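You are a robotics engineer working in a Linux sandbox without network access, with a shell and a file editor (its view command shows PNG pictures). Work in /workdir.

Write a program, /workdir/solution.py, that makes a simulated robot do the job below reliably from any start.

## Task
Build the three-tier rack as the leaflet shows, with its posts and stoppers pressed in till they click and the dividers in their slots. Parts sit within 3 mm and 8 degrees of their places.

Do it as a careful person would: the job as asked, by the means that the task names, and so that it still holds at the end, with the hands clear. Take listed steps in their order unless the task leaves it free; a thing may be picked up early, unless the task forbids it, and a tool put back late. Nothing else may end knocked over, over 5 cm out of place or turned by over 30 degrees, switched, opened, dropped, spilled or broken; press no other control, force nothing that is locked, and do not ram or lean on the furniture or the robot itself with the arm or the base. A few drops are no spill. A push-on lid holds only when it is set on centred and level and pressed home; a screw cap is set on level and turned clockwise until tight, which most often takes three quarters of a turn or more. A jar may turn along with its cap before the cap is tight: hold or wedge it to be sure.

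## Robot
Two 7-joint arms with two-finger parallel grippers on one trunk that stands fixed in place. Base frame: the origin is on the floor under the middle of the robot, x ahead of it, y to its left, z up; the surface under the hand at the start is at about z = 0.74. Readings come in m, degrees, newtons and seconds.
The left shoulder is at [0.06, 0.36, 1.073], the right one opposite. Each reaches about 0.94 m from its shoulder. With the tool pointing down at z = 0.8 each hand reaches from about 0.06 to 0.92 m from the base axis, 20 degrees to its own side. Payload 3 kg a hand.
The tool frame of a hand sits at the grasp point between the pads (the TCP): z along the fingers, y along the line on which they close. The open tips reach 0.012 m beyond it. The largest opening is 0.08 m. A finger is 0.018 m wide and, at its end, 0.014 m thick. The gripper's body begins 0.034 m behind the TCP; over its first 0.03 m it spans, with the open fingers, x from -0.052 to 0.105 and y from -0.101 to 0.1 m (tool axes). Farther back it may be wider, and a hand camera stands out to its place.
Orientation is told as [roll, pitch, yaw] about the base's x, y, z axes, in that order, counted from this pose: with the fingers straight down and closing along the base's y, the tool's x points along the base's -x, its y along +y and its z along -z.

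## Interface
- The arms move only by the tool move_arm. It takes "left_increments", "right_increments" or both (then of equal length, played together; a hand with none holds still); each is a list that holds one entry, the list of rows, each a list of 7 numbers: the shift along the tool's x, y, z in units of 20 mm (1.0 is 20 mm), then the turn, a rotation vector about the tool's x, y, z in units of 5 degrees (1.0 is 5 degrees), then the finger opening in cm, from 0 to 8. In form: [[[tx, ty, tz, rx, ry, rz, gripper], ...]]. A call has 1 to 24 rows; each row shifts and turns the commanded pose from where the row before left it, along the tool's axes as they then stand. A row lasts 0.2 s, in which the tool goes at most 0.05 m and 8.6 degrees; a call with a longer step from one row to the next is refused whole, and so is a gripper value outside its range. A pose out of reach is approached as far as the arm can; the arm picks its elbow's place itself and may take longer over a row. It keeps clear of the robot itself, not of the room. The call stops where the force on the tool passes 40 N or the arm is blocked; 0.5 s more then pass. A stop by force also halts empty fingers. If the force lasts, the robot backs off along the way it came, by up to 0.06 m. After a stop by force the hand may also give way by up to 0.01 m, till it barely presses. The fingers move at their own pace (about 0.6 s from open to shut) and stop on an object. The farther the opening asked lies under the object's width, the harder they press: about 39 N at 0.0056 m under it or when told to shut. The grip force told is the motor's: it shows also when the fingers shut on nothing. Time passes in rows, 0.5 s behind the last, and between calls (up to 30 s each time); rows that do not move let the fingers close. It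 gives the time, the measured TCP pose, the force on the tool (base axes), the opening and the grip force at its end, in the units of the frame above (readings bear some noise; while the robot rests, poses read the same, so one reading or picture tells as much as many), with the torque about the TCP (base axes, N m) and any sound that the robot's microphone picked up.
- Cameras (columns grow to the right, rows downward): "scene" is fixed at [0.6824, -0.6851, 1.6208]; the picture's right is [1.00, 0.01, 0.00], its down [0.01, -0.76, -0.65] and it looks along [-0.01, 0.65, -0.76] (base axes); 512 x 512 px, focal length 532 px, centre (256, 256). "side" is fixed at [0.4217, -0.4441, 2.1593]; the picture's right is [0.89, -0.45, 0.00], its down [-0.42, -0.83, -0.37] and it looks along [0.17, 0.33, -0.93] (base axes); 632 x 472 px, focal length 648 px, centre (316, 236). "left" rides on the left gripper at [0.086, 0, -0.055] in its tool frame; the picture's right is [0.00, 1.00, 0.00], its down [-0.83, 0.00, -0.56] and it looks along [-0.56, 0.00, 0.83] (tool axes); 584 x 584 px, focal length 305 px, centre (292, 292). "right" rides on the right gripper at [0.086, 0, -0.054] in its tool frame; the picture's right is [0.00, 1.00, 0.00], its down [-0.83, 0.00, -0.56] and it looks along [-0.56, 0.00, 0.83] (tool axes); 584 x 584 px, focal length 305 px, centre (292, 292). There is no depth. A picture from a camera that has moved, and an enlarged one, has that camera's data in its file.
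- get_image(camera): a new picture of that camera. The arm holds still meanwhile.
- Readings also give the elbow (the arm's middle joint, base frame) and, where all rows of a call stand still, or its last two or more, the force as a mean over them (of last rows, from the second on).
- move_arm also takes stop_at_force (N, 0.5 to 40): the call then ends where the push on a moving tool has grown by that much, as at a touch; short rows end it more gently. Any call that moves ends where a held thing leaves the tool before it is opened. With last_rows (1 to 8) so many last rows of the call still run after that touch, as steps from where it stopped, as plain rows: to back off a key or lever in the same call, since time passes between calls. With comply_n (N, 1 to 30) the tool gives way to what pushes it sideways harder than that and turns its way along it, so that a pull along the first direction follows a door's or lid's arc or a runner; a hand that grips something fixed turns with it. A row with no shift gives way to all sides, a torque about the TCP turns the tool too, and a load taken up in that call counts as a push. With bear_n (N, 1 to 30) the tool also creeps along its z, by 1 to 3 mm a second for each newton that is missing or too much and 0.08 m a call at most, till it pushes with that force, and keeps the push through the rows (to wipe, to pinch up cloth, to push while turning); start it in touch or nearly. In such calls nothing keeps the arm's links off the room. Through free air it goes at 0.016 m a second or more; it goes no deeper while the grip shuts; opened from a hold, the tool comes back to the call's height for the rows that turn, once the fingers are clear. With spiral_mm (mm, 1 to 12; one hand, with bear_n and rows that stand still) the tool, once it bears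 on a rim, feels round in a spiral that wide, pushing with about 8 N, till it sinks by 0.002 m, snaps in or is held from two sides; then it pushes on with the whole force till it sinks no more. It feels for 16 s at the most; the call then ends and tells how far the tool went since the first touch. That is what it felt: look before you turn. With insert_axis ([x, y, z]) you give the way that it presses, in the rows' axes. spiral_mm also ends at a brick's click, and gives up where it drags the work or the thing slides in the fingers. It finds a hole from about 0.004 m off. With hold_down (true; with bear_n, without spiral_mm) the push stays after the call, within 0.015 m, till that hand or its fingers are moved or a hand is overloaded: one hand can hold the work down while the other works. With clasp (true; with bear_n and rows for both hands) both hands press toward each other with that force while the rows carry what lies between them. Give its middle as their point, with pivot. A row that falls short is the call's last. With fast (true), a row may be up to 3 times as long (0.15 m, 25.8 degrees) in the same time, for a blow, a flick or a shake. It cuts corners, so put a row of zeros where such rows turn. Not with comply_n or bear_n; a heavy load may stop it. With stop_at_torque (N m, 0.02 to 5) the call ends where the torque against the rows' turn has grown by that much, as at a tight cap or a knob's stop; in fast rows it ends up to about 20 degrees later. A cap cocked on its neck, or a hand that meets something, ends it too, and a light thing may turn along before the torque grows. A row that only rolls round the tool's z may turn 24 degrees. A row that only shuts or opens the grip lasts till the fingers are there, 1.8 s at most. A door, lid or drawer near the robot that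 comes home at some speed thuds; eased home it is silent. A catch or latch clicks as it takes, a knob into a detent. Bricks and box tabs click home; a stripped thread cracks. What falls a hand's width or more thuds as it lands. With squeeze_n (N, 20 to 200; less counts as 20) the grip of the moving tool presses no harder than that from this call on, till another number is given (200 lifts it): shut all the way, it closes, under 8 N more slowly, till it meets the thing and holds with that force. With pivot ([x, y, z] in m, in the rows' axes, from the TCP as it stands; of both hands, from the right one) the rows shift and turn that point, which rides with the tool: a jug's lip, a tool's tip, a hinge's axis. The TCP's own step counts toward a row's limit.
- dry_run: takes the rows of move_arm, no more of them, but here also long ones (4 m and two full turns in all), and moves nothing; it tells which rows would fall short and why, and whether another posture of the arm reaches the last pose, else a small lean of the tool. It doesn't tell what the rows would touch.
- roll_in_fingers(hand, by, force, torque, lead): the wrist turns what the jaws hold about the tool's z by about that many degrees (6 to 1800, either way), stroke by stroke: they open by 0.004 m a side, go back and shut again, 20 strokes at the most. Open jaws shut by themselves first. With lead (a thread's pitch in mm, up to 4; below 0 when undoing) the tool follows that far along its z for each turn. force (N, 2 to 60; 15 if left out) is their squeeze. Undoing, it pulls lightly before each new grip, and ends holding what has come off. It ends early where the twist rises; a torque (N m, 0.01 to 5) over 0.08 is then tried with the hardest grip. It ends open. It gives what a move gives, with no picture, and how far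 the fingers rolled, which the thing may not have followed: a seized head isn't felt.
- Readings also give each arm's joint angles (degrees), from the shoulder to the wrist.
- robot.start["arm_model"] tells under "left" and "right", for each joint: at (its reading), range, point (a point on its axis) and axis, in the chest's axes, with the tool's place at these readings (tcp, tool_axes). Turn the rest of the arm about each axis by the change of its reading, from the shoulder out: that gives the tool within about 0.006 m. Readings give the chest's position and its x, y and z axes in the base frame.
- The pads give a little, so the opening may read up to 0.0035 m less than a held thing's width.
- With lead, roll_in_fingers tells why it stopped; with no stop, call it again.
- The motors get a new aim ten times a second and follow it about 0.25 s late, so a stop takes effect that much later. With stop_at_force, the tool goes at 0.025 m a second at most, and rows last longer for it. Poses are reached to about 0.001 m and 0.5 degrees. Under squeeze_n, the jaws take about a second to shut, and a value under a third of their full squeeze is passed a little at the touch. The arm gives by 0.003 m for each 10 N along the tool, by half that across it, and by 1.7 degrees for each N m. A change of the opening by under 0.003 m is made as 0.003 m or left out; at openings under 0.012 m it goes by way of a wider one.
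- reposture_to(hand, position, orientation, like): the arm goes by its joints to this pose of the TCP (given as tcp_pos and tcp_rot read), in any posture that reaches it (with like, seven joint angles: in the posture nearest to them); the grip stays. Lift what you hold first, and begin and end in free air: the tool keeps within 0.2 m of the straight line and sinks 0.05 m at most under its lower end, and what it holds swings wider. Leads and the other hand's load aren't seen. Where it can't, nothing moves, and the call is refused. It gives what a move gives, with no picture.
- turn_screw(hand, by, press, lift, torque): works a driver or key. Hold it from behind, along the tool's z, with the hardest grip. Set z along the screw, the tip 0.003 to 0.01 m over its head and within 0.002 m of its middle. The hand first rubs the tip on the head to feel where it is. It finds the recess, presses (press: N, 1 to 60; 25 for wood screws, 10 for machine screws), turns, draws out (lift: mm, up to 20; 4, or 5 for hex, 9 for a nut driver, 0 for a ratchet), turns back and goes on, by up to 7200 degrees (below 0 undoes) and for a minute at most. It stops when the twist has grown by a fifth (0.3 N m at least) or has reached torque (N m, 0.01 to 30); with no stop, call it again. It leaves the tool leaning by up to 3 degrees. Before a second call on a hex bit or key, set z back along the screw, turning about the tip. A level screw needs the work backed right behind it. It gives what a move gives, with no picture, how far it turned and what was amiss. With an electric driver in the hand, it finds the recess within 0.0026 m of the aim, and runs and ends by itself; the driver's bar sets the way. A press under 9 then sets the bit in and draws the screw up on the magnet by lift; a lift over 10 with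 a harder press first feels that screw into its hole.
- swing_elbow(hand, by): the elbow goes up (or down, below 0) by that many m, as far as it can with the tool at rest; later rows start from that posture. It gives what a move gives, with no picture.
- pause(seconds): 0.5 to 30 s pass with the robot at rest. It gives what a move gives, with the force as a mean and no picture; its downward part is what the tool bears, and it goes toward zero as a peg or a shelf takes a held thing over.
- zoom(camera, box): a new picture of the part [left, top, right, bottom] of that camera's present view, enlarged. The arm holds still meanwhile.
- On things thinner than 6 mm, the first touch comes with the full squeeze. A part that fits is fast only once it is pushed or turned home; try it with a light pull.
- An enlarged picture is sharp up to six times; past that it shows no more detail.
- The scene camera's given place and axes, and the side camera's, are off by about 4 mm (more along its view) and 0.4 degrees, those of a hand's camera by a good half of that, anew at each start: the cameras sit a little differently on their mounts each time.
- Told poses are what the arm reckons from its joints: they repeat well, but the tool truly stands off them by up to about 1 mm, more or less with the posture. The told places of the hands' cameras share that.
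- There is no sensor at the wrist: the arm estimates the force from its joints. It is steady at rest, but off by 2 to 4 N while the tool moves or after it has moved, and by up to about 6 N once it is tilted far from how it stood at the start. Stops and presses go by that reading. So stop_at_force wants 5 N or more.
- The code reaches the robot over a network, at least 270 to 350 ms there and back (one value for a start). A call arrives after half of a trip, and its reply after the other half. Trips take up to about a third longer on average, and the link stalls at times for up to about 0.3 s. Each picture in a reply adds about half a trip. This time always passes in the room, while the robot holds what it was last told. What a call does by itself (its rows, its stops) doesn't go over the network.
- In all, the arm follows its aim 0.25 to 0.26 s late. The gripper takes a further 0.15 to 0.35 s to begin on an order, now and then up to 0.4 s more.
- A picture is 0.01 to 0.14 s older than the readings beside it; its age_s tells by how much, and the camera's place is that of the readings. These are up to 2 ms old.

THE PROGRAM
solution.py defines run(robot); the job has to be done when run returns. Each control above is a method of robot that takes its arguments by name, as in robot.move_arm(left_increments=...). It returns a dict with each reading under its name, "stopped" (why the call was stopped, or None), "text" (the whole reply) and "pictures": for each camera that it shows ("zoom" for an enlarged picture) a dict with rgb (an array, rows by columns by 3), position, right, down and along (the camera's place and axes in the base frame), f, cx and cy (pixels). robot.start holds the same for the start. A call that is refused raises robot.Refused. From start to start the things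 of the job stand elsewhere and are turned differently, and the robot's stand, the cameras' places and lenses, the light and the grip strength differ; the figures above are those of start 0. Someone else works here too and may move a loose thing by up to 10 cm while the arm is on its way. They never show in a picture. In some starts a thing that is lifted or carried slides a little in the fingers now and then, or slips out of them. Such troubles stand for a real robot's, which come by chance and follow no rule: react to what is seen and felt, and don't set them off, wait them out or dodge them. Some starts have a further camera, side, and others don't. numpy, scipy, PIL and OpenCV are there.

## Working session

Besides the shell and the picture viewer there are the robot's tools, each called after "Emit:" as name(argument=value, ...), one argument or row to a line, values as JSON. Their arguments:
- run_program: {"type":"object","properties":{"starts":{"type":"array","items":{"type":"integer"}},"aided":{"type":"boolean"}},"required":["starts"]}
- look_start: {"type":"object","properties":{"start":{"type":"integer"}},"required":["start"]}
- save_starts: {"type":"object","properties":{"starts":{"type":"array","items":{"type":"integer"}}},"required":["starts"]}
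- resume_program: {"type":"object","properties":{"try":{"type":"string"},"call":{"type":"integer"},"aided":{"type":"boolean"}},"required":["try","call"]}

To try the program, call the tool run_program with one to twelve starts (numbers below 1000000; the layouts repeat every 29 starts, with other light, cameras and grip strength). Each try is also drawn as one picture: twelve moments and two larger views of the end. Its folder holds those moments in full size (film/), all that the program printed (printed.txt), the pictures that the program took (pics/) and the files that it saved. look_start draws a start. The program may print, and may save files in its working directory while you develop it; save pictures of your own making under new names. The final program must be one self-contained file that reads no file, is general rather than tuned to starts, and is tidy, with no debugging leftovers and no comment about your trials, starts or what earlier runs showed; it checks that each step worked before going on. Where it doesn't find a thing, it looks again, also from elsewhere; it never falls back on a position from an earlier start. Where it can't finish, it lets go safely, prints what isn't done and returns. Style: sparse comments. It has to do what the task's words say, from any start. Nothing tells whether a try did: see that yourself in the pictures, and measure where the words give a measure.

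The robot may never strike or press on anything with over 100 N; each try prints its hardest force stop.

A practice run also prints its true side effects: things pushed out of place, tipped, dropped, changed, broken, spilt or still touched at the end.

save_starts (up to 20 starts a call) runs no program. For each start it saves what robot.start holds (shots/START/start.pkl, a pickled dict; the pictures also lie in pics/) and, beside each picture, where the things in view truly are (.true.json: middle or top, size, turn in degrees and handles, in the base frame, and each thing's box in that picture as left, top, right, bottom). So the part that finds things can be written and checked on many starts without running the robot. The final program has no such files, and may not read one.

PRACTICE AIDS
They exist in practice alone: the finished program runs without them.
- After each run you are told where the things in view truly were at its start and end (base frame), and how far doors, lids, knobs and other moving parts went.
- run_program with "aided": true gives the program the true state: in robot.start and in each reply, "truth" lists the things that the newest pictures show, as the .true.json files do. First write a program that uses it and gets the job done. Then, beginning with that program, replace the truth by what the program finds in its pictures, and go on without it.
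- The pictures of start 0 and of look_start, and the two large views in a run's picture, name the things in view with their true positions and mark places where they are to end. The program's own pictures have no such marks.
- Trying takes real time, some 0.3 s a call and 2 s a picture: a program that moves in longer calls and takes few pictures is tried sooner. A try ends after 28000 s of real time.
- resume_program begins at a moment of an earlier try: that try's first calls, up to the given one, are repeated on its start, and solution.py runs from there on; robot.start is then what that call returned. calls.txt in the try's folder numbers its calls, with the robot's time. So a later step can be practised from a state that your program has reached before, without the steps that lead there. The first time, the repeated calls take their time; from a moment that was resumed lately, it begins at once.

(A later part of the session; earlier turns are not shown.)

```bash
cd /workdir && cat src/60_job*
```

```text
PEGS = [flat(x, y, TRAY_HEIGHT - PEG) for x, y in SOCKETS]
SEATS = {'divider': [flat(x, 0, 0.004, 90) for x in SLOTS], 'post': PEGS, 'stopper': PEGS, 'tray': [flat(0, 0, TIER)]}
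STEPS = [('divider', 'lavender'), ('post', 'lavender'), ('tray', 'lavender'), ('post', 'pink'), ('tray', 'pink'),
         ('divider', 'teal'), ('stopper', 'teal')]
DEPTH = {'divider': 0.036, 'post': PEG, 'stopper': PEG, 'tray': 0.012}
WIDTH = {'divider': (0.002, 0.007), 'post': (0.014, 0.021), 'stopper': (0.014, 0.046), 'tray': (0.0012, 0.008)}
VIEWS = [(0, -15), (90, 0), (170, 25)]
PECKS = MM * np.array([(0, 0), (0, 1), (0, -1), (0, 0), (1.5, 0), (-1.5, 0),
                       (0, 0), (3.5, 0), (-3.5, 0), (0, 2), (0, -2)])


class GiveUp(Exception):
    """The job cannot be finished."""


class Worker:
    """Moves the arms about the bench, and takes, sets down and fits single parts."""

    def __init__(self, robot):
        self.arms = self.left, self.right = Arm(robot, 'left'), Arm(robot, 'right')
        self.left.other, self.right.other = self.right, self.left
        self.bench = Bench()

    def room(self, without=None):
        gone = [part for thing in (without, self.left.held, self.right.held) if thing
                for part in self.bench.stack(thing)]
        return Room(self.bench, [thing for thing in self.bench.things if thing not in gone])

    @staticmethod
    def way(arm, goal, room):
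        """The stances up and across to above the goal, and those down to it."""
        level = arm.held is not None and arm.held.kind == 'tray'
        legs = room.route(arm, arm.stance, goal, hand_cloud(arm.opening, arm.held, arm.hold), level)
        parts = [legs[:-1], legs[-1:]] if len(legs) > 1 and legs[-1][0, 2] > goal[2] + 0.04 else [legs]
        return [sweep(part, 0.03 if arm.held else 0.045) for part in parts]

    @staticmethod
    def fly(arm, way):
        arm.glide(way[0])
        arm.raise_elbow(0.1 if arm.miss(arm.parked) < 0.02 and not arm.held else 0.008)
        for path in way[1:]:
            arm.go(np.vstack([arm.stance, path[1:]]))

    def park(self, arm):
        arm.untangle()
        if arm.miss(arm.parked) > 0.02:
            self.fly(arm, self.way(arm, arm.parked, self.room()))

    def travel(self, arm, goal):
        arm.untangle()
        way = self.way(arm, goal, self.room())
        if arm.gap(np.vstack(way)) < 0.02:
            self.park(arm.other)
        self.fly(arm, way)
        if arm.miss(goal) > 0.01:
            raise Trouble(f'the {arm.side} arm falls short')

    def look(self, arm, point, turn, pitch, distance=0.27):
        room, cloud = self.room(), hand_cloud(0.08)
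        stance = arm.aimed(point, -arm.sign * turn, pitch, distance, 22)
        stance[2] = max(stance[2], 0.94)
        for _ in range(100):
            stretch, roll, bend = (value[0] for value in arm.posture(stance)[:3])
            if not 0.38 < stretch < 0.685:
                stance[:2] += 0.005 * np.sign(0.5 - stretch) * unit(stance[:2] - arm.shoulder[:2])
            elif bend < 14 or roll > 100:
                stance[5] *= 0.9
            elif (room.sunk(room.wide, apply(frames(stance)[0], cloud)) > -LIFT
                  or room.sunk(room.broad, arm.forearm(stance)[0]) > -0.08):
                stance[2] += 0.01
        arm.opening = 0.08
        self.travel(arm, stance)
        return arm.shot()

    def look_round(self, x, y):
        arm = min((arm for arm in self.arms if not arm.held), key=lambda arm: abs(y - arm.shoulder[1]))
        height = max(self.room().top[cell_of(np.array([x, y]))], BOARD)
        return [self.look(arm, (x, y, height), *view) for view in VIEWS]

    def survey(self):
        if RESUME and self.bench.things: return  #D
        bench = self.bench = Bench()
        shots = []
        for x, y in ((0.56, 0.23), (0.66, 0.34), (0.5, 0.14)):
            for arm in self.arms:
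                self.travel(arm, np.array([x, arm.sign * y - 0.03, 1.1, 0, 0, 0]))
                shots.append(arm.shot())
            bench.find_trays(shots, 0.15)
            if not bench.missing('tray'):
                break
        else:
            raise Trouble('a tray is not to be seen')
        trays = sorted(bench.things, key=lambda tray: -tray.middle[1])
        for arm, tray in ((self.left, trays[0]), (self.right, trays[2])):
            shots += [self.look(arm, tray.middle - (0.04, 0, 0), *view) for view in VIEWS]
        shots.append(self.look(self.right, trays[1].middle, 170, 25, 0.33))
        drifts = {shot: spread(0.5, 0.04) for shot in shots}
        fit(shots, bench.scene, [resting(thing) for thing in bench.things], (8, 4, 2), drifts, spread(2.5, 0.25))
        bench.find_standing(shots)
        bench.find_kit()
        if bench.kit is None:
            raise Trouble('the posts and dividers are not to be seen')
        fit(shots, bench.scene, [resting(thing) for thing in bench.things], (4, 2), drifts, spread(2.5, 0.25))
        bench.find_leaflet(shots)
        bench.find_table(shots)
        bench.find_stoppers(shots)
        note_bench(bench)  #D
        self.search(bench.doubts)

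    def search(self, spots):
        """Looks round these spots, and then over the whole table, till every part is found."""
        bench, shots, visited = self.bench, [], []
        spots = list(spots) + [apply(bench.kit.pose, (x, y, 0))[:2] for x in (0.06, 0.24) for y in (0.25, -0.25)]
        most = len(spots) + 4
        while spots and len(visited) < most and any(bench.missing(kind) for kind in COUNTS):
            spot = spots.pop(0)
            if all(np.linalg.norm(np.subtract(spot, other)) > 0.06 for other in visited):
                note('search', np.array(spot), {kind: bench.missing(kind) for kind in COUNTS})  #D
                visited.append(spot)
                shots += self.look_round(*spot)
                dump(f'search{_LOG["pic"]:03d}_{len(visited)}', self, shots[-3:])  #D
                known = list(bench.things)  #D
                bench.find_missing(shots, spot)
                note_picture('search', shots[-3:], [t for t in bench.things if t not in known], bench.scene)  #D
                for t in bench.things: note('   found', t, t.middle, 'lean', round(lean(t.pose))) if t not in known else None  #D
                spots = bench.doubts[:len(visited) % 2] + spots

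    def hunt(self, kind):
        """Looks farther afield if a part of this kind is still missing."""
        for xs, ys in (((-0.02, 0.26), (0, 0.45, -0.45)), ((0.04, 0.17), (0.16, -0.16, 0.36, -0.36))):
            if self.bench.missing(kind):
                self.search([apply(self.bench.kit.pose, (x, y, 0))[:2] for y in ys for x in xs])
        if self.bench.missing(kind):
            raise GiveUp(f'a {kind} is not to be found')

    def review(self):
        """Checks from above that the loose things are where they were, and looks for those that are not."""
        bench = self.bench
        shots = [self.look(self.left if y > 0 else self.right, apply(bench.kit.pose, (0.1, y, 0)), *view, 0.33)
                 for y in (0.25, -0.25, -0.01) for view in VIEWS[:2]]
        note_picture('review', shots[::2], bench.things, bench.scene)  #D
        gone = [thing for thing in bench.loose(*COUNTS) if not bench.confirm(shots, thing)]
        for thing in gone:
            if bench.load(thing):
                self.find_rack()
            else:
                bench.things.remove(thing)
        self.search([thing.middle[:2] for thing in gone])

    def find_rack(self):
        self.bench.find_rack(self.look_round(*self.bench.top_tier().middle[:2]))

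    def lose(self, thing):
        for part in self.bench.stack(thing):
            self.bench.things.remove(part)
        self.search([thing.middle[:2]])

    def confirm(self, arm, thing):
        shot = arm.shot()
        there = self.bench.confirm([shot], thing)
        note_picture(f'at_{thing.kind}', [shot], [thing], self.bench.scene)  #D
        if not there:
            if self.bench.load(thing):
                self.find_rack()
            else:
                self.lose(thing)
            raise Trouble(f'the {thing} is not where it was')

    def choose(self, things, ways, goals, before=None, after=None):
        """The best plan for taking one of these things to one of these goals, if there is any."""
        before, best = before or self.room(), None
        for thing in things:
            later = after or (self.room(thing) if thing.kind == 'tray' else before)
            for arm in self.arms:
                extra = 0.0
                if thing.kind == 'post' and thing.upright:
                    # Posts beside the rack go first. The right arm reaches only the nearest, so they are kept for it.
                    extra = (4 * ramp(self.bench.from_rack(thing), 0.05, 0.08) + (arm is self.right)
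                             + 20 * max(arm.sign * (other.middle - thing.middle)[1] for other in things))
                limit = best.cost if best else np.inf
                best = planned(arm, thing, ways, goals, before, later, None, limit, extra) or best
        return best

    def grasp(self, plan):
        arm, thing = plan.arm, plan.thing
        note(f'pick {thing} at', thing.middle, arm.side, f'cost {plan.cost:.2f}', st(plan.pick))  #D
        above = 0.06 if thing.kind == 'tray' else 0.045
        for _ in range(3):
            arm.opening = 0.05 if thing.upright and thing.kind not in RADIUS else 0.08
            self.travel(arm, self.hover(arm, plan.pick, above))
            self.confirm(arm, thing)
            plan = planned(arm, thing, plan.ways, plan.goals, self.room(), self.room(thing), plan.pick)
            if plan is None:
                raise Trouble(f'the {thing} does not lie as it seemed')
            if arm.miss(self.hover(arm, plan.pick, above)) < 0.015:
                break
        note('   grip', st(plan.pick), f'{plan.opening:.3f} cost {plan.cost:.2f}')  #D
        thing.failed.append(plan.pick)
        arm.opening = plan.opening
        self.travel(arm, raised(arm.stance, -0.003))
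        self.travel(arm, raised(plan.pick, above - 0.003))
        arm.settle(raised(plan.pick, above - 0.012))
        if arm.line(plan.pick, 0.005, stop_at_force=10) and arm.miss(plan.pick) > 4 * MM:
            raise Trouble(f'the fingers met something on the way to the {thing}')
        edgewise = thing.kind == 'divider' and not thing.upright
        if edgewise:
            arm.lower(0.003, 6, 0.001)
            arm.ease()
        arm.grip(0.0)
        narrowest, widest = (0.033, 0.0415) if edgewise else WIDTH[thing.kind]
        if not narrowest < arm.width < widest:
            raise Trouble(f'the fingers missed the {thing}')
        thing.failed.clear()
        arm.origin = thing.pose
        aside = apply(inverse(arm.tool), plan.pick[:3]) * (1, 0, 1)
        if thing.kind in RADIUS and arm.width < 0.024:
            thing.pose = squared(thing, plan.pick[3])
        self.bench.move(thing, arm.tool @ pose(aside) @ inverse(frames(plan.pick)[0]) @ thing.pose)
        arm.take(thing, plan.opening)

    def pick(self, plan):
        self.grasp(plan)
        plan.arm.lift(0.03, 0.008)
        return plan.arm

    def hover(self, arm, pick, height):
        """The stance above a grip at which the fingers can stand open."""
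        room = self.room()
        tips = apply(frames(pick)[0], finger_cloud(arm.opening))
        return raised(pick, max(height, room.sunk(room.snug, tips) + 0.005))

    def watch(self, arm, point):
        """Brings the free hand to where its camera sees the other hand's work from the side."""
        helper, room = arm.other, self.room()
        helper.opening = 0.08
        stances = [helper.aimed(point, yaw, slope - 56, distance) for yaw in range(0, 360, 15)
                   for slope in (20, 30, 40) for distance in (0.26, 0.32, 0.4)]
        stances = np.vstack([helper.stance, helper.unwound(np.array(stances))])
        cameras = frames(stances) @ helper.mount
        sight = point - cameras[:, :3, 3]
        distance = np.linalg.norm(sight, axis=1)
        costs = (0.5 * helper.strain(stances) + 4 * distance + 4 * (1 - np.abs(unit(sight) @ arm.tool[:3, 1]))
                 + np.minimum(np.abs(stances - helper.stance) @ LIKENESS / 6, 0.5)
                 + 5 * arm.hides(point + 0.012 * np.vstack([np.eye(3), -np.eye(3)]), cameras[:, :3, 3]))
        if self.bench.leaflet and arm.held.colour == 'white':
            # A white part shows badly against the leaflet.
            back = inverse(self.bench.leaflet.pose)
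            costs += 0.7 * np.isfinite(LEAFLET.entry(apply(back, point), unit(sight) @ back[:3, :3].T))
        costs[(unit(sight) * cameras[:, :3, 2]).sum(1) < 0.95] = np.inf
        for k in np.argsort(costs)[:np.isfinite(costs).sum()]:
            if (helper.gap(stances[k]) > 0.03 and room.in_sight(cameras[k, :3, 3], point)
                    and room.sunk(room.wide, apply(frames(stances[k])[0], hand_cloud(0.08))) < -LIFT
                    and room.sunk(room.broad, helper.forearm(stances[k])[0]) < -0.08):
                way = self.way(helper, stances[k], room)
                if helper.gap(np.vstack(way)) > 0.01:
                    note(f'   watch {k} cost {costs[k]:.2f}', st(stances[k]))  #D
                    if k:
                        self.fly(helper, way)
                    return True
        note('   no watch')  #D
        return False

    def inspect(self, arm, tier, point, watched):
        """Measures how the held part lies in the fingers, and where the tier stands."""
        thing, bench = arm.held, self.bench
        shots = [arm.shot()]
        if watched:
            shots.append(arm.other.shot(point, 0.16 if thing.kind in RADIUS else 0.3))
        play = spread((4, 0.2, 4), (0.1, 8, 0.1)) if thing.kind == 'divider' else spread((4, 0.6, 4), (1.5, 8, 1.5))
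        former, results = tier.pose, []
        dump(f'insp{_LOG["pic"] + 1:03d}', self, shots)  #D
        for tipped in (0, -22, 22) if thing.kind in RADIUS else (0,):
            thing.pose = arm.tool @ pose(turn=spin([0, tipped * DEG, 0])) @ arm.hold
            for shot in shots:
                shot.drift = np.eye(4)
            groups = [Loose([thing], arm.tool, play), Loose(bench.stack(tier), former, spread((4, 4, 0), (0, 0, 2)))]
            drifts = {shot: spread(1.5, 0.2) for shot in shots}
            quality = fit(shots, bench.scene, groups, (10, 6, 3, 2, 2), drifts, faint=True)
            note('   inspect', [(str(t), q[0], round(q[1], 2)) for t, q in quality.items()][:2], 'held', twist(inverse(arm.tool) @ thing.pose @ inverse(arm.hold)), 'tier', twist(inverse(former) @ tier.pose), 'drift', *[twist(sh.drift) for sh in shots])  #D
            if not tipped: note_picture(f'insp_{thing.kind}', shots, list(quality), bench.scene, True)  #D
            results.append((quality[thing][1], thing.pose, quality[tier][1], tier.pose))
            bench.move(tier, former)
            if quality[thing][1] > 0.7:
                break
        share, thing.pose, tier_share, frame = max(results, key=lambda result: result[0])
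< truncated lines 288-528 >
... (41, 161))[cell_of(spots)] - 1.5 * spots[:, 2]
        chosen = []
        for spot in spots[np.argsort(around + 0.1 * spots[:, 0])]:
            if all(np.linalg.norm(spot - other) > 0.06 for other in chosen):
                chosen.append(spot)
        return [spot + UP * (RADIUS.get(thing.kind, 0) + MM) for spot in chosen[:14]]

    def relay(self, things, sockets, later, below=np.inf):
        """Lays one of these round parts where it goes better to one of the sockets, if that can be done."""
        kind, goals, easiest = things[0].kind, [], self.choose(things, seizes, None)
        if easiest is None:
            return False
        # A stopper that stands on its head is only tipped so far that it falls on its side.
        manners = [(0, 90, 0), (4 * MM, 90, 3)] + [(4 * MM, 112, 5)] * int(lean(easiest.thing.pose) > 140)
        for spot, bearing in itertools.product(self.spots(easiest.thing, later), range(-20, 340, 90)):
            ghost = [lying(kind, spot, bearing)]
            onward = self.choose(ghost, grips, sockets, later, later)
            cost = min(onward.cost, 7) if onward else 8 if self.choose(ghost, seizes, None, later) else np.inf
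            if cost < below:
                cost = 2 * cost + 5 * abs(spot[1] - easiest.thing.middle[1]) + 1.5 * self.bench.in_front(spot)
                goals += [(lying(kind, spot + rise * UP, bearing + turn, tipped).pose, cost + extra + abs(turn) / 60)
                          for rise, tipped, extra in manners for turn in (-30, 0, 30)]
        plan = goals and (self.choose([easiest.thing], seizes, goals) or self.choose(things, seizes, goals))
        note('relay', kind, len(goals), sorted(round(float(c) / 2, 1) for _, c in goals[1::3])[:8], plan and round(plan.cost, 1))  #D
        if plan:
            self.lay(self.pick(plan), goals)
        return bool(plan)

    def work_free(self, thing):
        """Drags a part that no grip fits one stroke toward where there is more room, if that can be done."""
        room, shell = self.room(thing), CLOUDS[thing.kind]
        core = apply(thing.pose, shell - np.clip(shell - shell.mean(0), -0.003, 0.003))
        around = cv2.blur(room.top, (101, 101)) + cv2.blur(room.wide, (15, 15))
        inside = cv2.erode(self.bench.bare, disc(0.04))
        moves = []
        for bearing in range(0, 360, 15):
            shifts = np.arange(31)[:, None] * 0.005 * flat(0, 0, 0, bearing)[:3, 0]
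            under = room.top[cell_of(core + shifts[:, None])]
            caught = (under > core[:, 2] + 2 * MM).sum(1)
            for k in (4, 6, 9, 14, 22, 30):
                ghost = Thing(thing.kind, thing.colour, pose(shifts[k]) @ thing.pose)
                if caught[:k + 1].max() == caught[0] and inside[cell_of(ghost.middle)]:
                    gain = around[cell_of(thing.middle)] - around[cell_of(ghost.middle)]
                    toil = self.toil(ghost, room) + 3 * (np.ptp(under[k]) > 3 * MM)
                    moves.append((min(toil, 10) + k / 30 - 60 * gain, shifts[k]))
        note('work free', thing, len(moves), [(round(float(c), 1), mm(s)[:2]) for c, s in sorted(moves, key=lambda m: m[0])[:8]])  #D
        for cost, shift in sorted(moves, key=lambda move: move[0])[:30]:
            if thing.kind in RADIUS:
                # A round part soon rolls out from under the fingers.
                shift = shift * 0.024 / max(np.linalg.norm(np.cross(shift, thing.pose[:3, 2])), 0.024)
            ways = [(*dragged(arm, thing, shift, room), arm) for arm in self.arms]
            _, press, arm = min(ways, key=lambda way: way[0])
            if press is not None and cost < 9:
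                note('   drag', arm.side, st(press), mm(shift))  #D
                self.drag(arm, thing, press, shift)
                return True
        return False

    def unslot(self, thing):
        """Takes out a divider if it is what keeps the fingers from a part that fell into its tray."""
        bench = self.bench
        holes = [goal for hole in bench.free_holes('divider') for goal in alike('divider', hole)]
        for divider in [part for part in bench.things if part.kind == 'divider' and part.tray and holes]:
            plan = np.isfinite(self.toil(thing, self.room(divider))) and self.choose([divider], grips, holes)
            if plan:
                divider.tray = None
                self.lay(self.pick(plan), holes)
                return True
        return False

    def fallen(self, kind):
        """The parts of a kind that lie on their side, or only those that lie in the rack if there are any."""
        things = [thing for thing in self.bench.loose(kind) if not thing.upright and kind != 'tray']
        return [thing for thing in things if not self.bench.from_rack(thing)] or things

    def clear_stoppers(self):
        """Moves away the stoppers that the rack would make hard to take. Gives those that have to go but cannot."""
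        stoppers, stuck = self.bench.loose('stopper'), []
        sockets = [goal for seat in PEGS for goal in alike('stopper', self.site @ flat(0, 0, 2 * TIER) @ seat)]
        boxed = [part for part in self.fallen('divider') + self.fallen('post') if np.isinf(self.toil(part))]
        for stopper in stoppers:
            later = self.toil(stopper, self.finished(self.site, stoppers))
            needed = (np.isinf(later) or self.off_site() and stopper in self.covered(self.site)
                      or any(np.linalg.norm(part.middle - stopper.middle) < 0.1 for part in boxed)
                      or any(stopper in self.covered(tray.pose, (0.09, 0.06)) for tray in self.bench.loose('tray')))
            if needed or later > 2.5 and self.toil(stopper) < later - 1:
                others = [other for other in stoppers if other is not stopper]
                if not self.relay([stopper], sockets, self.finished(self.site, others)) and needed:
                    stuck.append(stopper)
        return stuck

    def off_site(self):
        shift = inverse(self.site) @ self.bench.tray(TRAYS[0]).pose
        return np.linalg.norm(shift[:3, 3]) > 0.008 or abs(wrap(heading(shift[:3, 0]), 180)) > 4

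    def move_base(self, goals):
        plan = self.choose([self.bench.tray(TRAYS[0])], grips, goals) if goals else None
        if plan:
            self.lay(self.pick(plan), goals)
        return plan is not None

    def make_way(self, stopper):
        """Sets the base aside if it is what keeps the hands from a stopper."""
        bench = self.bench
        base, goals = bench.tray(TRAYS[0]), []
        if np.isfinite(self.toil(stopper)) or np.isinf(self.toil(stopper, self.room(base))):
            return False
        grid = np.arange(0.1, 0.21, 0.0125), np.arange(-12, 13, 2) / 100, (0, 45, 90, 135)
        places = [(2 + effort / 10, frame) for effort, frame in self.places(self.room(base), *grid)]
        places += [(0, self.site)] * (not self.covered(self.site))
        others = [thing for thing in bench.things if thing not in bench.stack(base)]
        for cost, frame in places:
            cost += self.toil(stopper, Room(bench, others + [Thing('tray', '', frame)]))
            goals += alike('tray', frame, cost) if np.isfinite(cost) else []
        note('make way', len(places), len(goals))  #D
        return self.move_base(goals)

    def set_base(self):
        self.site = self.choose_site()
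        for _ in range(5):
            stuck = self.clear_stoppers()
            if not any(np.isfinite(self.toil(stopper)) or self.make_way(stopper) for stopper in stuck):
                break
        if self.off_site() and not self.covered(self.site):
            self.move_base(alike('tray', self.site))

    def open_seats(self, kind, tier):
        """The poses of the seats that are still empty, the farthest first."""
        seats = [tier.pose @ seat for seat in SEATS[kind]]
        filled = [part.pose[:3, 3] for part in self.bench.load(tier)]
        seats = [seat for seat in seats if all(np.linalg.norm(place - seat[:3, 3]) > 0.01 for place in filled)]
        return sorted(seats, key=lambda seat: -np.linalg.norm(seat[:3, 3] - self.left.shoulder))

    def fetch(self, kind, tier, goals):
        """Takes up a part in such a way that it can go to one of the goals."""
        for _ in range(8):
            fallen = self.fallen(kind)
            if self.choose(fallen, seizes, None):
                break
            if not any(map(self.work_free, fallen)) and not any(map(self.unslot, fallen)):
                break
        things = self.bench.loose(kind)
        if kind == 'tray':
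            things = [thing for thing in things if TRAYS.index(thing.colour) == TRAYS.index(tier.colour) + 1]
        if not things:
            raise Trouble(f'a {kind} has gone out of sight')
        fallen = [thing for thing in self.fallen(kind) if kind != 'stopper' or not self.bench.from_rack(thing)]
        plan = self.choose(fallen, seizes, None) if kind == 'divider' else None
        if plan:
            return self.pick(plan)
        # The dividers next to the rack go first, as it will soon stand in their way.
        nearest = [min(things, key=self.bench.from_rack)] * (kind == 'divider')
        for group in (fallen, nearest, things):
            group = [thing for thing in group if thing.upright or kind != 'divider']
            for _ in range(4 * bool(group)):
                plan = self.choose(group, grips, goals)
                loose = [thing for thing in group if kind in RADIUS and not (plan and thing.upright)]
                if plan and (plan.cost < 4.5 or plan.thing.upright) or not loose:
                    break
                later = self.room(loose[0] if len(loose) == 1 else None)
                if not self.relay(loose, goals, later, plan.cost - 1 if plan else np.inf):
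                    break
            else:
                plan = self.choose(group, grips, goals)
            if plan:
                return self.pick(plan)
        any(map(self.work_free, self.fallen(kind)))
        raise Trouble(f'no {kind} can be brought to its place')

    def fill(self, kind, colour):
        """Fits one more part of a kind to the tier of this colour."""
        bench = self.bench
        self.hunt('tray')
        if not bench.loose(kind):
            self.hunt(kind)
        base, tier = bench.tray(TRAYS[0]), bench.tray(colour)
        arm = next((arm for arm in self.arms if arm.held), None)
        if not arm or arm.held is base or arm.held.kind != kind:
            if arm:
                self.put_back(arm)
            for thing, seat in itertools.product(bench.loose(kind), self.open_seats(kind, tier)):
                if kind in RADIUS and (np.abs(thing.pose - seat)[:3, 3] < (4 * MM, 4 * MM, PEG)).all():
                    return self.press_in(thing, tier, seat)
            if not bench.load(base):
                self.set_base()
            self.site, arm = base.pose, None
            if kind != 'stopper':
                self.clear_stoppers()
        seats = self.open_seats(kind, tier)
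        note('STEP', kind, colour, seats[0][:3, 3])  #D
        order = {'post': 10, 'divider': 2}.get(kind, 0)
        goals = [goal for k, seat in enumerate(seats) for goal in alike(kind, seat, order * k)]
        arm = arm or self.fetch(kind, tier, goals)
        if kind == 'divider' and arm.width > 0.02:
            arm = self.pass_over(arm, goals)
        if kind == 'stopper' and bench.in_front(arm.held.middle):
            self.draw_in(arm)
        return self.place(arm, goals, tier)

    def put_back(self, arm):
        """Sets the held part down where it came from, in its holder, or else on a free spot."""
        thing = arm.held
        goals = [(arm.origin, 0.0)]
        goals += [goal for hole in self.bench.free_holes(thing.kind) for goal in alike(thing.kind, hole, 2)]
        lowest = thing.middle[2] - apply(thing.pose, CLOUDS[thing.kind])[:, 2].min() - RADIUS.get(thing.kind, 0)
        goals += [(pose(spot + UP * lowest - thing.middle) @ thing.pose, 20) for spot in self.spots(thing, self.room())]
        self.lay(arm, goals)

    def recover(self, afresh):
        """Lifts the hands clear and finds what was dropped. Afresh, it also empties them and checks the table."""
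        for arm in self.arms:
            if not arm.held and arm.opening < 0.01:
                arm.release(min(max(arm.clearance, arm.width + 0.012), 0.08))
            room = self.room()
            depth = room.sunk(room.wide, apply(arm.tool, hand_cloud(arm.opening, arm.held, arm.hold))) + LIFT
            if depth > 0:
                arm.follow(paced([arm.stance, raised(arm.stance, min(depth, 0.04))], 0.01))
        for arm in self.arms:
            thing, arm.dropped = arm.dropped, None
            if thing:
                self.lose(thing)
            if arm.held and afresh:
                self.put_back(arm)
        if afresh and self.bench.kit:
            self.review()

    def persist(self, step, *arguments):
        for attempt in range(9):
            try:
                if attempt:
                    self.recover(attempt % 3 == 0)
                return step(*arguments)
            except (Trouble, ValueError) as trouble:
                reason = trouble
                print(f'Trying again, as {trouble}.')
                note('TROUBLE', trouble, '' if isinstance(trouble, Trouble) else __import__('traceback').format_exc())  #D
                dump(f'trouble{self.left.time:04.0f}', self)  #D
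        raise GiveUp(reason)

    def unfinished(self):
        return [(kind, colour) for kind, colour in STEPS
                if self.bench.tray(colour) is None or self.open_seats(kind, self.bench.tray(colour))]

    def build(self):
        self.persist(self.survey)
        for _ in range(40):
            if not self.unfinished():
                return
            dump(f'job{self.left.time:04.0f}', self)  #D
            self.persist(self.fill, *self.unfinished()[0])
        raise GiveUp('the parts do not stay in place')

    def withdraw(self):
        """Sets down whatever is still held, and takes the hands away."""
        for arm, attempt in itertools.product(self.arms, range(3)):
            try:
                if arm.held and attempt < 2:
                    self.put_back(arm)
                elif arm.held:
                    arm.lower(arm.stance[2] - TABLE, 7, 0.005)
                if arm.opening < 0.01:
                    arm.release(min(arm.width + 0.012, 0.08))
                self.park(arm)
            except Trouble as trouble:
                print(f'While clearing up, {trouble}.')


def run(robot):
    #F job = Job(robot)
    job = resumed(robot) or Job(robot)  #D
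    try:
        job.build()
        print('The rack is built.')
    except GiveUp as reason:
        missing = ', '.join(f'a {kind} on the {colour} tray' for kind, colour in job.unfinished())
        print(f'The rack is not finished, as {reason}. Still missing: {missing}.')
        note('GIVEUP', reason)  #D
    job.withdraw()
```

```bash
cd /workdir && sed -n 286,530p src/60_job.py
```

```text
                break
        share, thing.pose, tier_share, frame = max(results, key=lambda result: result[0])
        if tier_share < 0.35:
            self.find_rack()
            raise Trouble(f'the {tier} is not where it was')
        if share < 0.25:
            raise Trouble(f'the {thing} does not lie in the fingers as expected')
        bench.move(tier, frame)
        arm.take(thing, arm.clearance)

    def aim(self, arm, goals):
        _, stance, goal = setting(arm, arm.hold, arm.clearance, goals, self.room(), arm.stance[3], slack=SLACK)
        if goal is None:
            raise Trouble(f'the {arm.held} cannot be set down as it is held')
        note('   aim', st(stance), round(_, 1))  #D
        return stance, goal

    def lay(self, arm, goals):
        """Sets the held part down on the table."""
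        thing = arm.held
        stance, goal = self.aim(arm, goals)
        self.travel(arm, raised(stance, 0.025))
        arm.settle(raised(stance, 0.018))
        arm.line(raised(stance, -0.003), 0.003, stop_at_force=7)
        arm.ease()
        arm.release(arm.clearance)
        self.bench.move(thing, goal)
        arm.lift(0.035)
        self.travel(arm, raised(stance, 0.05))
        arm.opening = 0.08
        self.travel(arm, raised(stance, 0.06))
        self.confirm(arm, thing)

    def draw_in(self, arm):
        """Carries a part low to behind the holders, from where it would not roll off the table."""
        room, cloud, best = self.room(), hand_cloud(arm.opening, arm.held, arm.hold), (np.inf, None)
        for x, y, kept in itertools.product((0.13, 0.17), np.arange(-0.34, 0.35, 0.04), (0, 1)):
            stance = np.append(apply(self.bench.kit.pose, (x, y, 0))[:2], arm.stance[2:] * (1, 1, 1, kept))
            stance[2] += max(room.sunk(room.wide, carried(stance, cloud)[0]) + LIFT, 0)
            cost = arm.strain(stance, 0.1)[0] + 10 * np.linalg.norm((stance - arm.stance)[:3])
            if cost < best[0] and np.vstack(self.way(arm, stance, room))[:, 2].max() < BOARD + 0.11:
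                best = cost, stance
        note('   draw in', round(float(best[0]), 1), best[1] is not None and st(best[1]))  #D
        if best[1] is not None:
            self.travel(arm, best[1])

    def drag(self, arm, thing, press, shift):
        """Slides a part along under the shut fingers."""
        arm.opening = 0.0
        self.travel(arm, raised(press, 0.03))
        arm.settle(raised(press, 0.012))
        arm.line(raised(press, -0.012), 0.002, stop_at_force=7)
        start = raised(arm.stance, -2.5 * MM)
        arm.follow(np.vstack([arm.stance, paced([start, start + np.pad(shift, (0, 3))], 0.005)]), stop_at_force=20)
        self.bench.move(thing, pose((arm.stance - start)[:3] * (1, 1, 0)) @ thing.pose)
        arm.lift(0.04)
        self.lose(thing)

    def pass_over(self, giver, goals):
        """The other hand takes a divider by its faces from the hand that holds it by its edges."""
        taker, thing = giver.other, giver.held
        meeting = handover(giver, goals, self.room())
        if meeting is None:
            raise Trouble('the divider cannot be passed to the other hand')
        mine, its, hold = meeting
        self.park(taker)
        self.travel(giver, mine)
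        taker.opening = 0.05
        self.fly(taker, self.way(taker, backed(its, 0.16), self.room()))
        taker.settle(backed(its, 0.05))
        thing.pose = giver.tool @ inverse(frames(mine)[0]) @ frames(its)[0] @ hold
        shots = [taker.shot(), giver.shot()]
        group = Loose([thing], giver.tool, spread((4, 1, 3), (3, 6, 2)))
        before = thing.pose  #D
        share = fit(shots, self.bench.scene, [group], (8, 4, 2), {shot: spread(1, 0.2) for shot in shots})[thing][1]
        note('   pass', round(share, 2), twist(inverse(before) @ thing.pose))  #D
        note_picture('pass', shots, [thing], self.bench.scene)  #D
        giver.take(thing, 0.056)
        its = stance_of(thing.pose @ inverse(hold), its[3])
        taker.opening = 0.02
        try:
            taker.settle(backed(its, 0.03))
            if share < 0.3 or taker.line(its, 0.005, stop_at_force=10) and taker.miss(its) > 4 * MM:
                raise Trouble('the other hand does not get to the divider')
            giver.held = None
            taker.grip(0.0)
            if WIDTH['divider'][0] < taker.width < WIDTH['divider'][1]:
                taker.take(thing, 0.02)
                taker.origin = giver.origin
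                giver.release(0.056)
            else:
                taker.release(0.02)
                giver.held = thing
                raise Trouble('the other hand missed the divider')
        finally:
            free = giver if taker.held or taker.dropped else taker
            free.line(backed(free.stance, 0.16))
            self.park(free)
        return taker

    def place(self, arm, goals, tier):
        """Fits the held part to its seat on a tier of the rack."""
        thing = arm.held
        first, goal = self.aim(arm, goals)
        seat, depth = inverse(tier.pose) @ goal, DEPTH[thing.kind]

        def stance(height, offset=(0, 0)):
            return stance_of(tier.pose @ seat @ pose((*offset, height)) @ inverse(arm.hold), first[3])

        def height():
            return thing.pose[2, 3] - (tier.pose @ seat)[2, 3]

        self.travel(arm, stance(depth + LIFT))
        point = goal[:3, 3] + UP * (depth + LIFT)
        watched = self.watch(arm, point)
        for offset in PECKS:
            for _ in range(0 if offset.any() else 3):
                if arm.miss(stance(depth + LIFT)) > 5 * MM:
                    arm.settle(stance(depth + LIFT))
                self.inspect(arm, tier, point, watched)
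                if arm.miss(stance(depth + LIFT)) < 5 * MM:
                    break
            arm.settle(stance(depth + 0.005, offset))
            arm.line(stance(-0.005, offset), 0.0025, stop_at_force=7)
            note(f'   down to {height() * 1000:.1f} mm, aside', mm(thing.pose[:2, 3] - (tier.pose @ seat)[:2, 3]))  #D
            if arm.clicked or height() < 3.5 * MM:
                break
            arm.lift(depth + 0.007 - height(), 0.008)
        else:
            raise Trouble(f'the {thing} does not go into its place')
        if thing.kind in RADIUS:
            arm.press()
            note(f'   pressed to {height() * 1000:.1f} mm, clicked', arm.clicked)  #D
            if not arm.clicked:
                raise Trouble(f'the {thing} does not click')
        self.leave(arm, tier, tier.pose @ seat)
        if thing.kind not in RADIUS:
            shots = [arm.shot()] + ([arm.other.shot(point, 0.3)] if watched else [])
            if not self.seated(shots, thing) and not self.seated(self.look_round(*thing.middle[:2]), thing):
                self.lose(thing)
                raise Trouble(f'the {thing} does not sit in its place')

    @staticmethod
    def leave(arm, tier, seat):
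        thing = arm.held
        arm.ease()
        arm.release(arm.clearance)
        thing.pose, thing.tray = seat, tier
        arm.lift(0.045, 0.012)

    def press_in(self, thing, tier, seat):
        """Presses home a part that has fallen into its socket, where it may have clicked already."""
        plan = self.choose([thing], grips, None)
        if plan is None:
            raise Trouble(f'the {thing} in the socket is out of reach')
        self.grasp(plan)
        plan.arm.press()
        note(f'   pressed in to {(thing.pose[2, 3] - seat[2, 3]) * 1000:.1f} mm, clicked', plan.arm.clicked)  #D
        if not plan.arm.clicked and thing.pose[2, 3] - seat[2, 3] > 3.5 * MM:
            raise Trouble(f'the {thing} does not click')
        self.leave(plan.arm, tier, seat)

    def seated(self, shots, thing):
        """Whether the pictures show a part on its seat."""
        tier, seat, middle = thing.tray, thing.pose, thing.middle
        groups = [Loose([thing], seat, spread(3, 3)), Loose([tier], tier.pose, spread(0, 0))]
        drifts = {shot: spread(3, 0.3) for shot in shots}
        seen, share = fit(shots, self.bench.scene, groups, (9, 5, 3, 2), drifts, faint=True)[thing]
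        note('   seated', thing, seen, round(share, 2), twist(inverse(seat) @ thing.pose))  #D
        note_picture(f'done_{thing.kind}', shots, [thing, tier], self.bench.scene, True)  #D
        shift, turn = np.linalg.norm(thing.middle - middle), Rotation.from_matrix(thing.pose[:3, :3] @ seat[:3, :3].T)
        thing.pose = seat
        return seen > 10 and share > 0.4 and shift < 2.6 * MM and turn.magnitude() < 2.7 * DEG


class Job(Worker):
    """Decides what goes where and when."""

    site = None

    def effort(self, frame):
        """How hard the sockets of a base standing here are to reach, infinite unless all are over the board."""
        sockets = apply(frame, [seat[:3, 3] for seat in PEGS])[:, :2]
        if lean(frame) > 2 or frame[2, 3] > BOARD + 4 * MM or any(self.bench.ground(x, y) != BOARD for x, y in sockets):
            return np.inf
        reach = np.min([np.linalg.norm(sockets - arm.shoulder[:2], axis=1) for arm in self.arms], axis=0)
        return ((np.maximum(reach - 0.76, 0) / 0.08) ** 2).sum()

    def covered(self, frame, size=(0.135, 0.105)):
        return [stopper for stopper in self.bench.loose('stopper')
                if (np.abs(apply(inverse(frame), stopper.middle)[:2]) < size).all()]

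    def toil(self, stopper, room=None):
        """How hard a stopper is to take."""
        plan = self.choose([stopper], seizes, None, room)
        return plan.cost if plan else np.inf

    def places(self, room, xs, ys, yaws):
        """Those of these places on the board where the base has room, each with its effort."""
        for x, y, yaw in itertools.product(xs, ys, yaws):
            frame = self.bench.kit.pose @ flat(x, y, 0, yaw)
            outline = apply(frame, CLOUDS['tray']) * (1, 1, 0) + UP * BOARD
            if room.sunk(room.snug, outline) < MM and np.isfinite(self.effort(frame)):
                yield self.effort(frame) + (room.sunk(room.wide, outline) > 0.02), frame

    def choose_site(self):
        """Where the rack is within reach and clear of the stoppers that cannot be taken yet."""
        bench = self.bench
        base, stoppers = bench.tray(TRAYS[0]), bench.loose('stopper')
        room = Room(bench, [thing for thing in bench.things if thing not in bench.stack(base) + stoppers])
        stuck = {stopper: 2 if np.isfinite(self.toil(stopper, self.room(base))) else 8
                 for stopper in stoppers if np.isinf(self.toil(stopper))}
        sites = [(effort + 1.5 + 0.7 * len(self.covered(frame)), frame)
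                 for effort, frame in self.places(room, (0.1125, 0.125, 0.14, 0.16), np.arange(-8, 9, 2) / 100, [90])]
        best = np.inf, base.pose
        for cost, frame in sorted(sites + [(self.effort(base.pose), base.pose)], key=lambda site: site[0]):
            if cost < best[0]:
                cost += 3 * abs(apply(inverse(bench.kit.pose), frame[:3, 3])[1])
                cost += sum(worth for stopper, worth in stuck.items()
                            if np.isinf(self.toil(stopper, self.finished(frame, [stopper]))))
                best = min(best, (cost, frame), key=lambda site: site[0])
        note('site', round(self.effort(base.pose), 2), list(stuck.values()), round(best[0], 2), best[1][:2, 3])  #D
        return best[1]

    def finished(self, site, parts):
        """The room as it will be when only these parts are left to fit."""
        top = site @ flat(0, 0, 2 * TIER)
        rack = [Thing('tray', '', top)] + [Thing('divider', '', top @ seat) for seat in SEATS['divider']]
        return Room(self.bench, rack + parts)

    def spots(self, thing, later):
        """Level places where a small part may lie from now on, the roomiest first."""
        top, kit = np.maximum(self.room(thing).top, later.top), self.bench.kit.pose
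        size = 0.02 if thing.kind == 'stopper' else 0.04
        even = (cv2.dilate(top, disc(size + 0.008)) - top < MM) & (top - cv2.erode(top, disc(0.7 * size)) < MM)
        even &= ((top < BOARD + MM) | (np.abs(top - HOLDER) < MM)) & (cv2.erode(self.bench.bare, disc(0.014)) > 0)
        grid = np.array(list(itertools.product(np.arange(-0.06, 0.23, 0.005), np.arange(-0.35, 0.355, 0.005), [0])))
        holes = POST_HOLES + STOPPER_HOLES + [(x + cm / 100, y) for x, y in DIVIDER_HOLES for cm in range(-6, 7)]
        solid = np.linalg.norm(grid[:, None, :2] - np.array(holes), axis=2).min(1) > 0.021
        spots = apply(kit, grid[solid])
        spots[:, 2] = top[cell_of(spots)]
        spots = spots[even[cell_of(spots)]]
        around = sum(cv2.blur(top, (size, size)) for size in (41, 161))[cell_of(spots)] - 1.5 * spots[:, 2]
        chosen = []
        for spot in spots[np.argsort(around + 0.1 * spots[:, 0])]:
```

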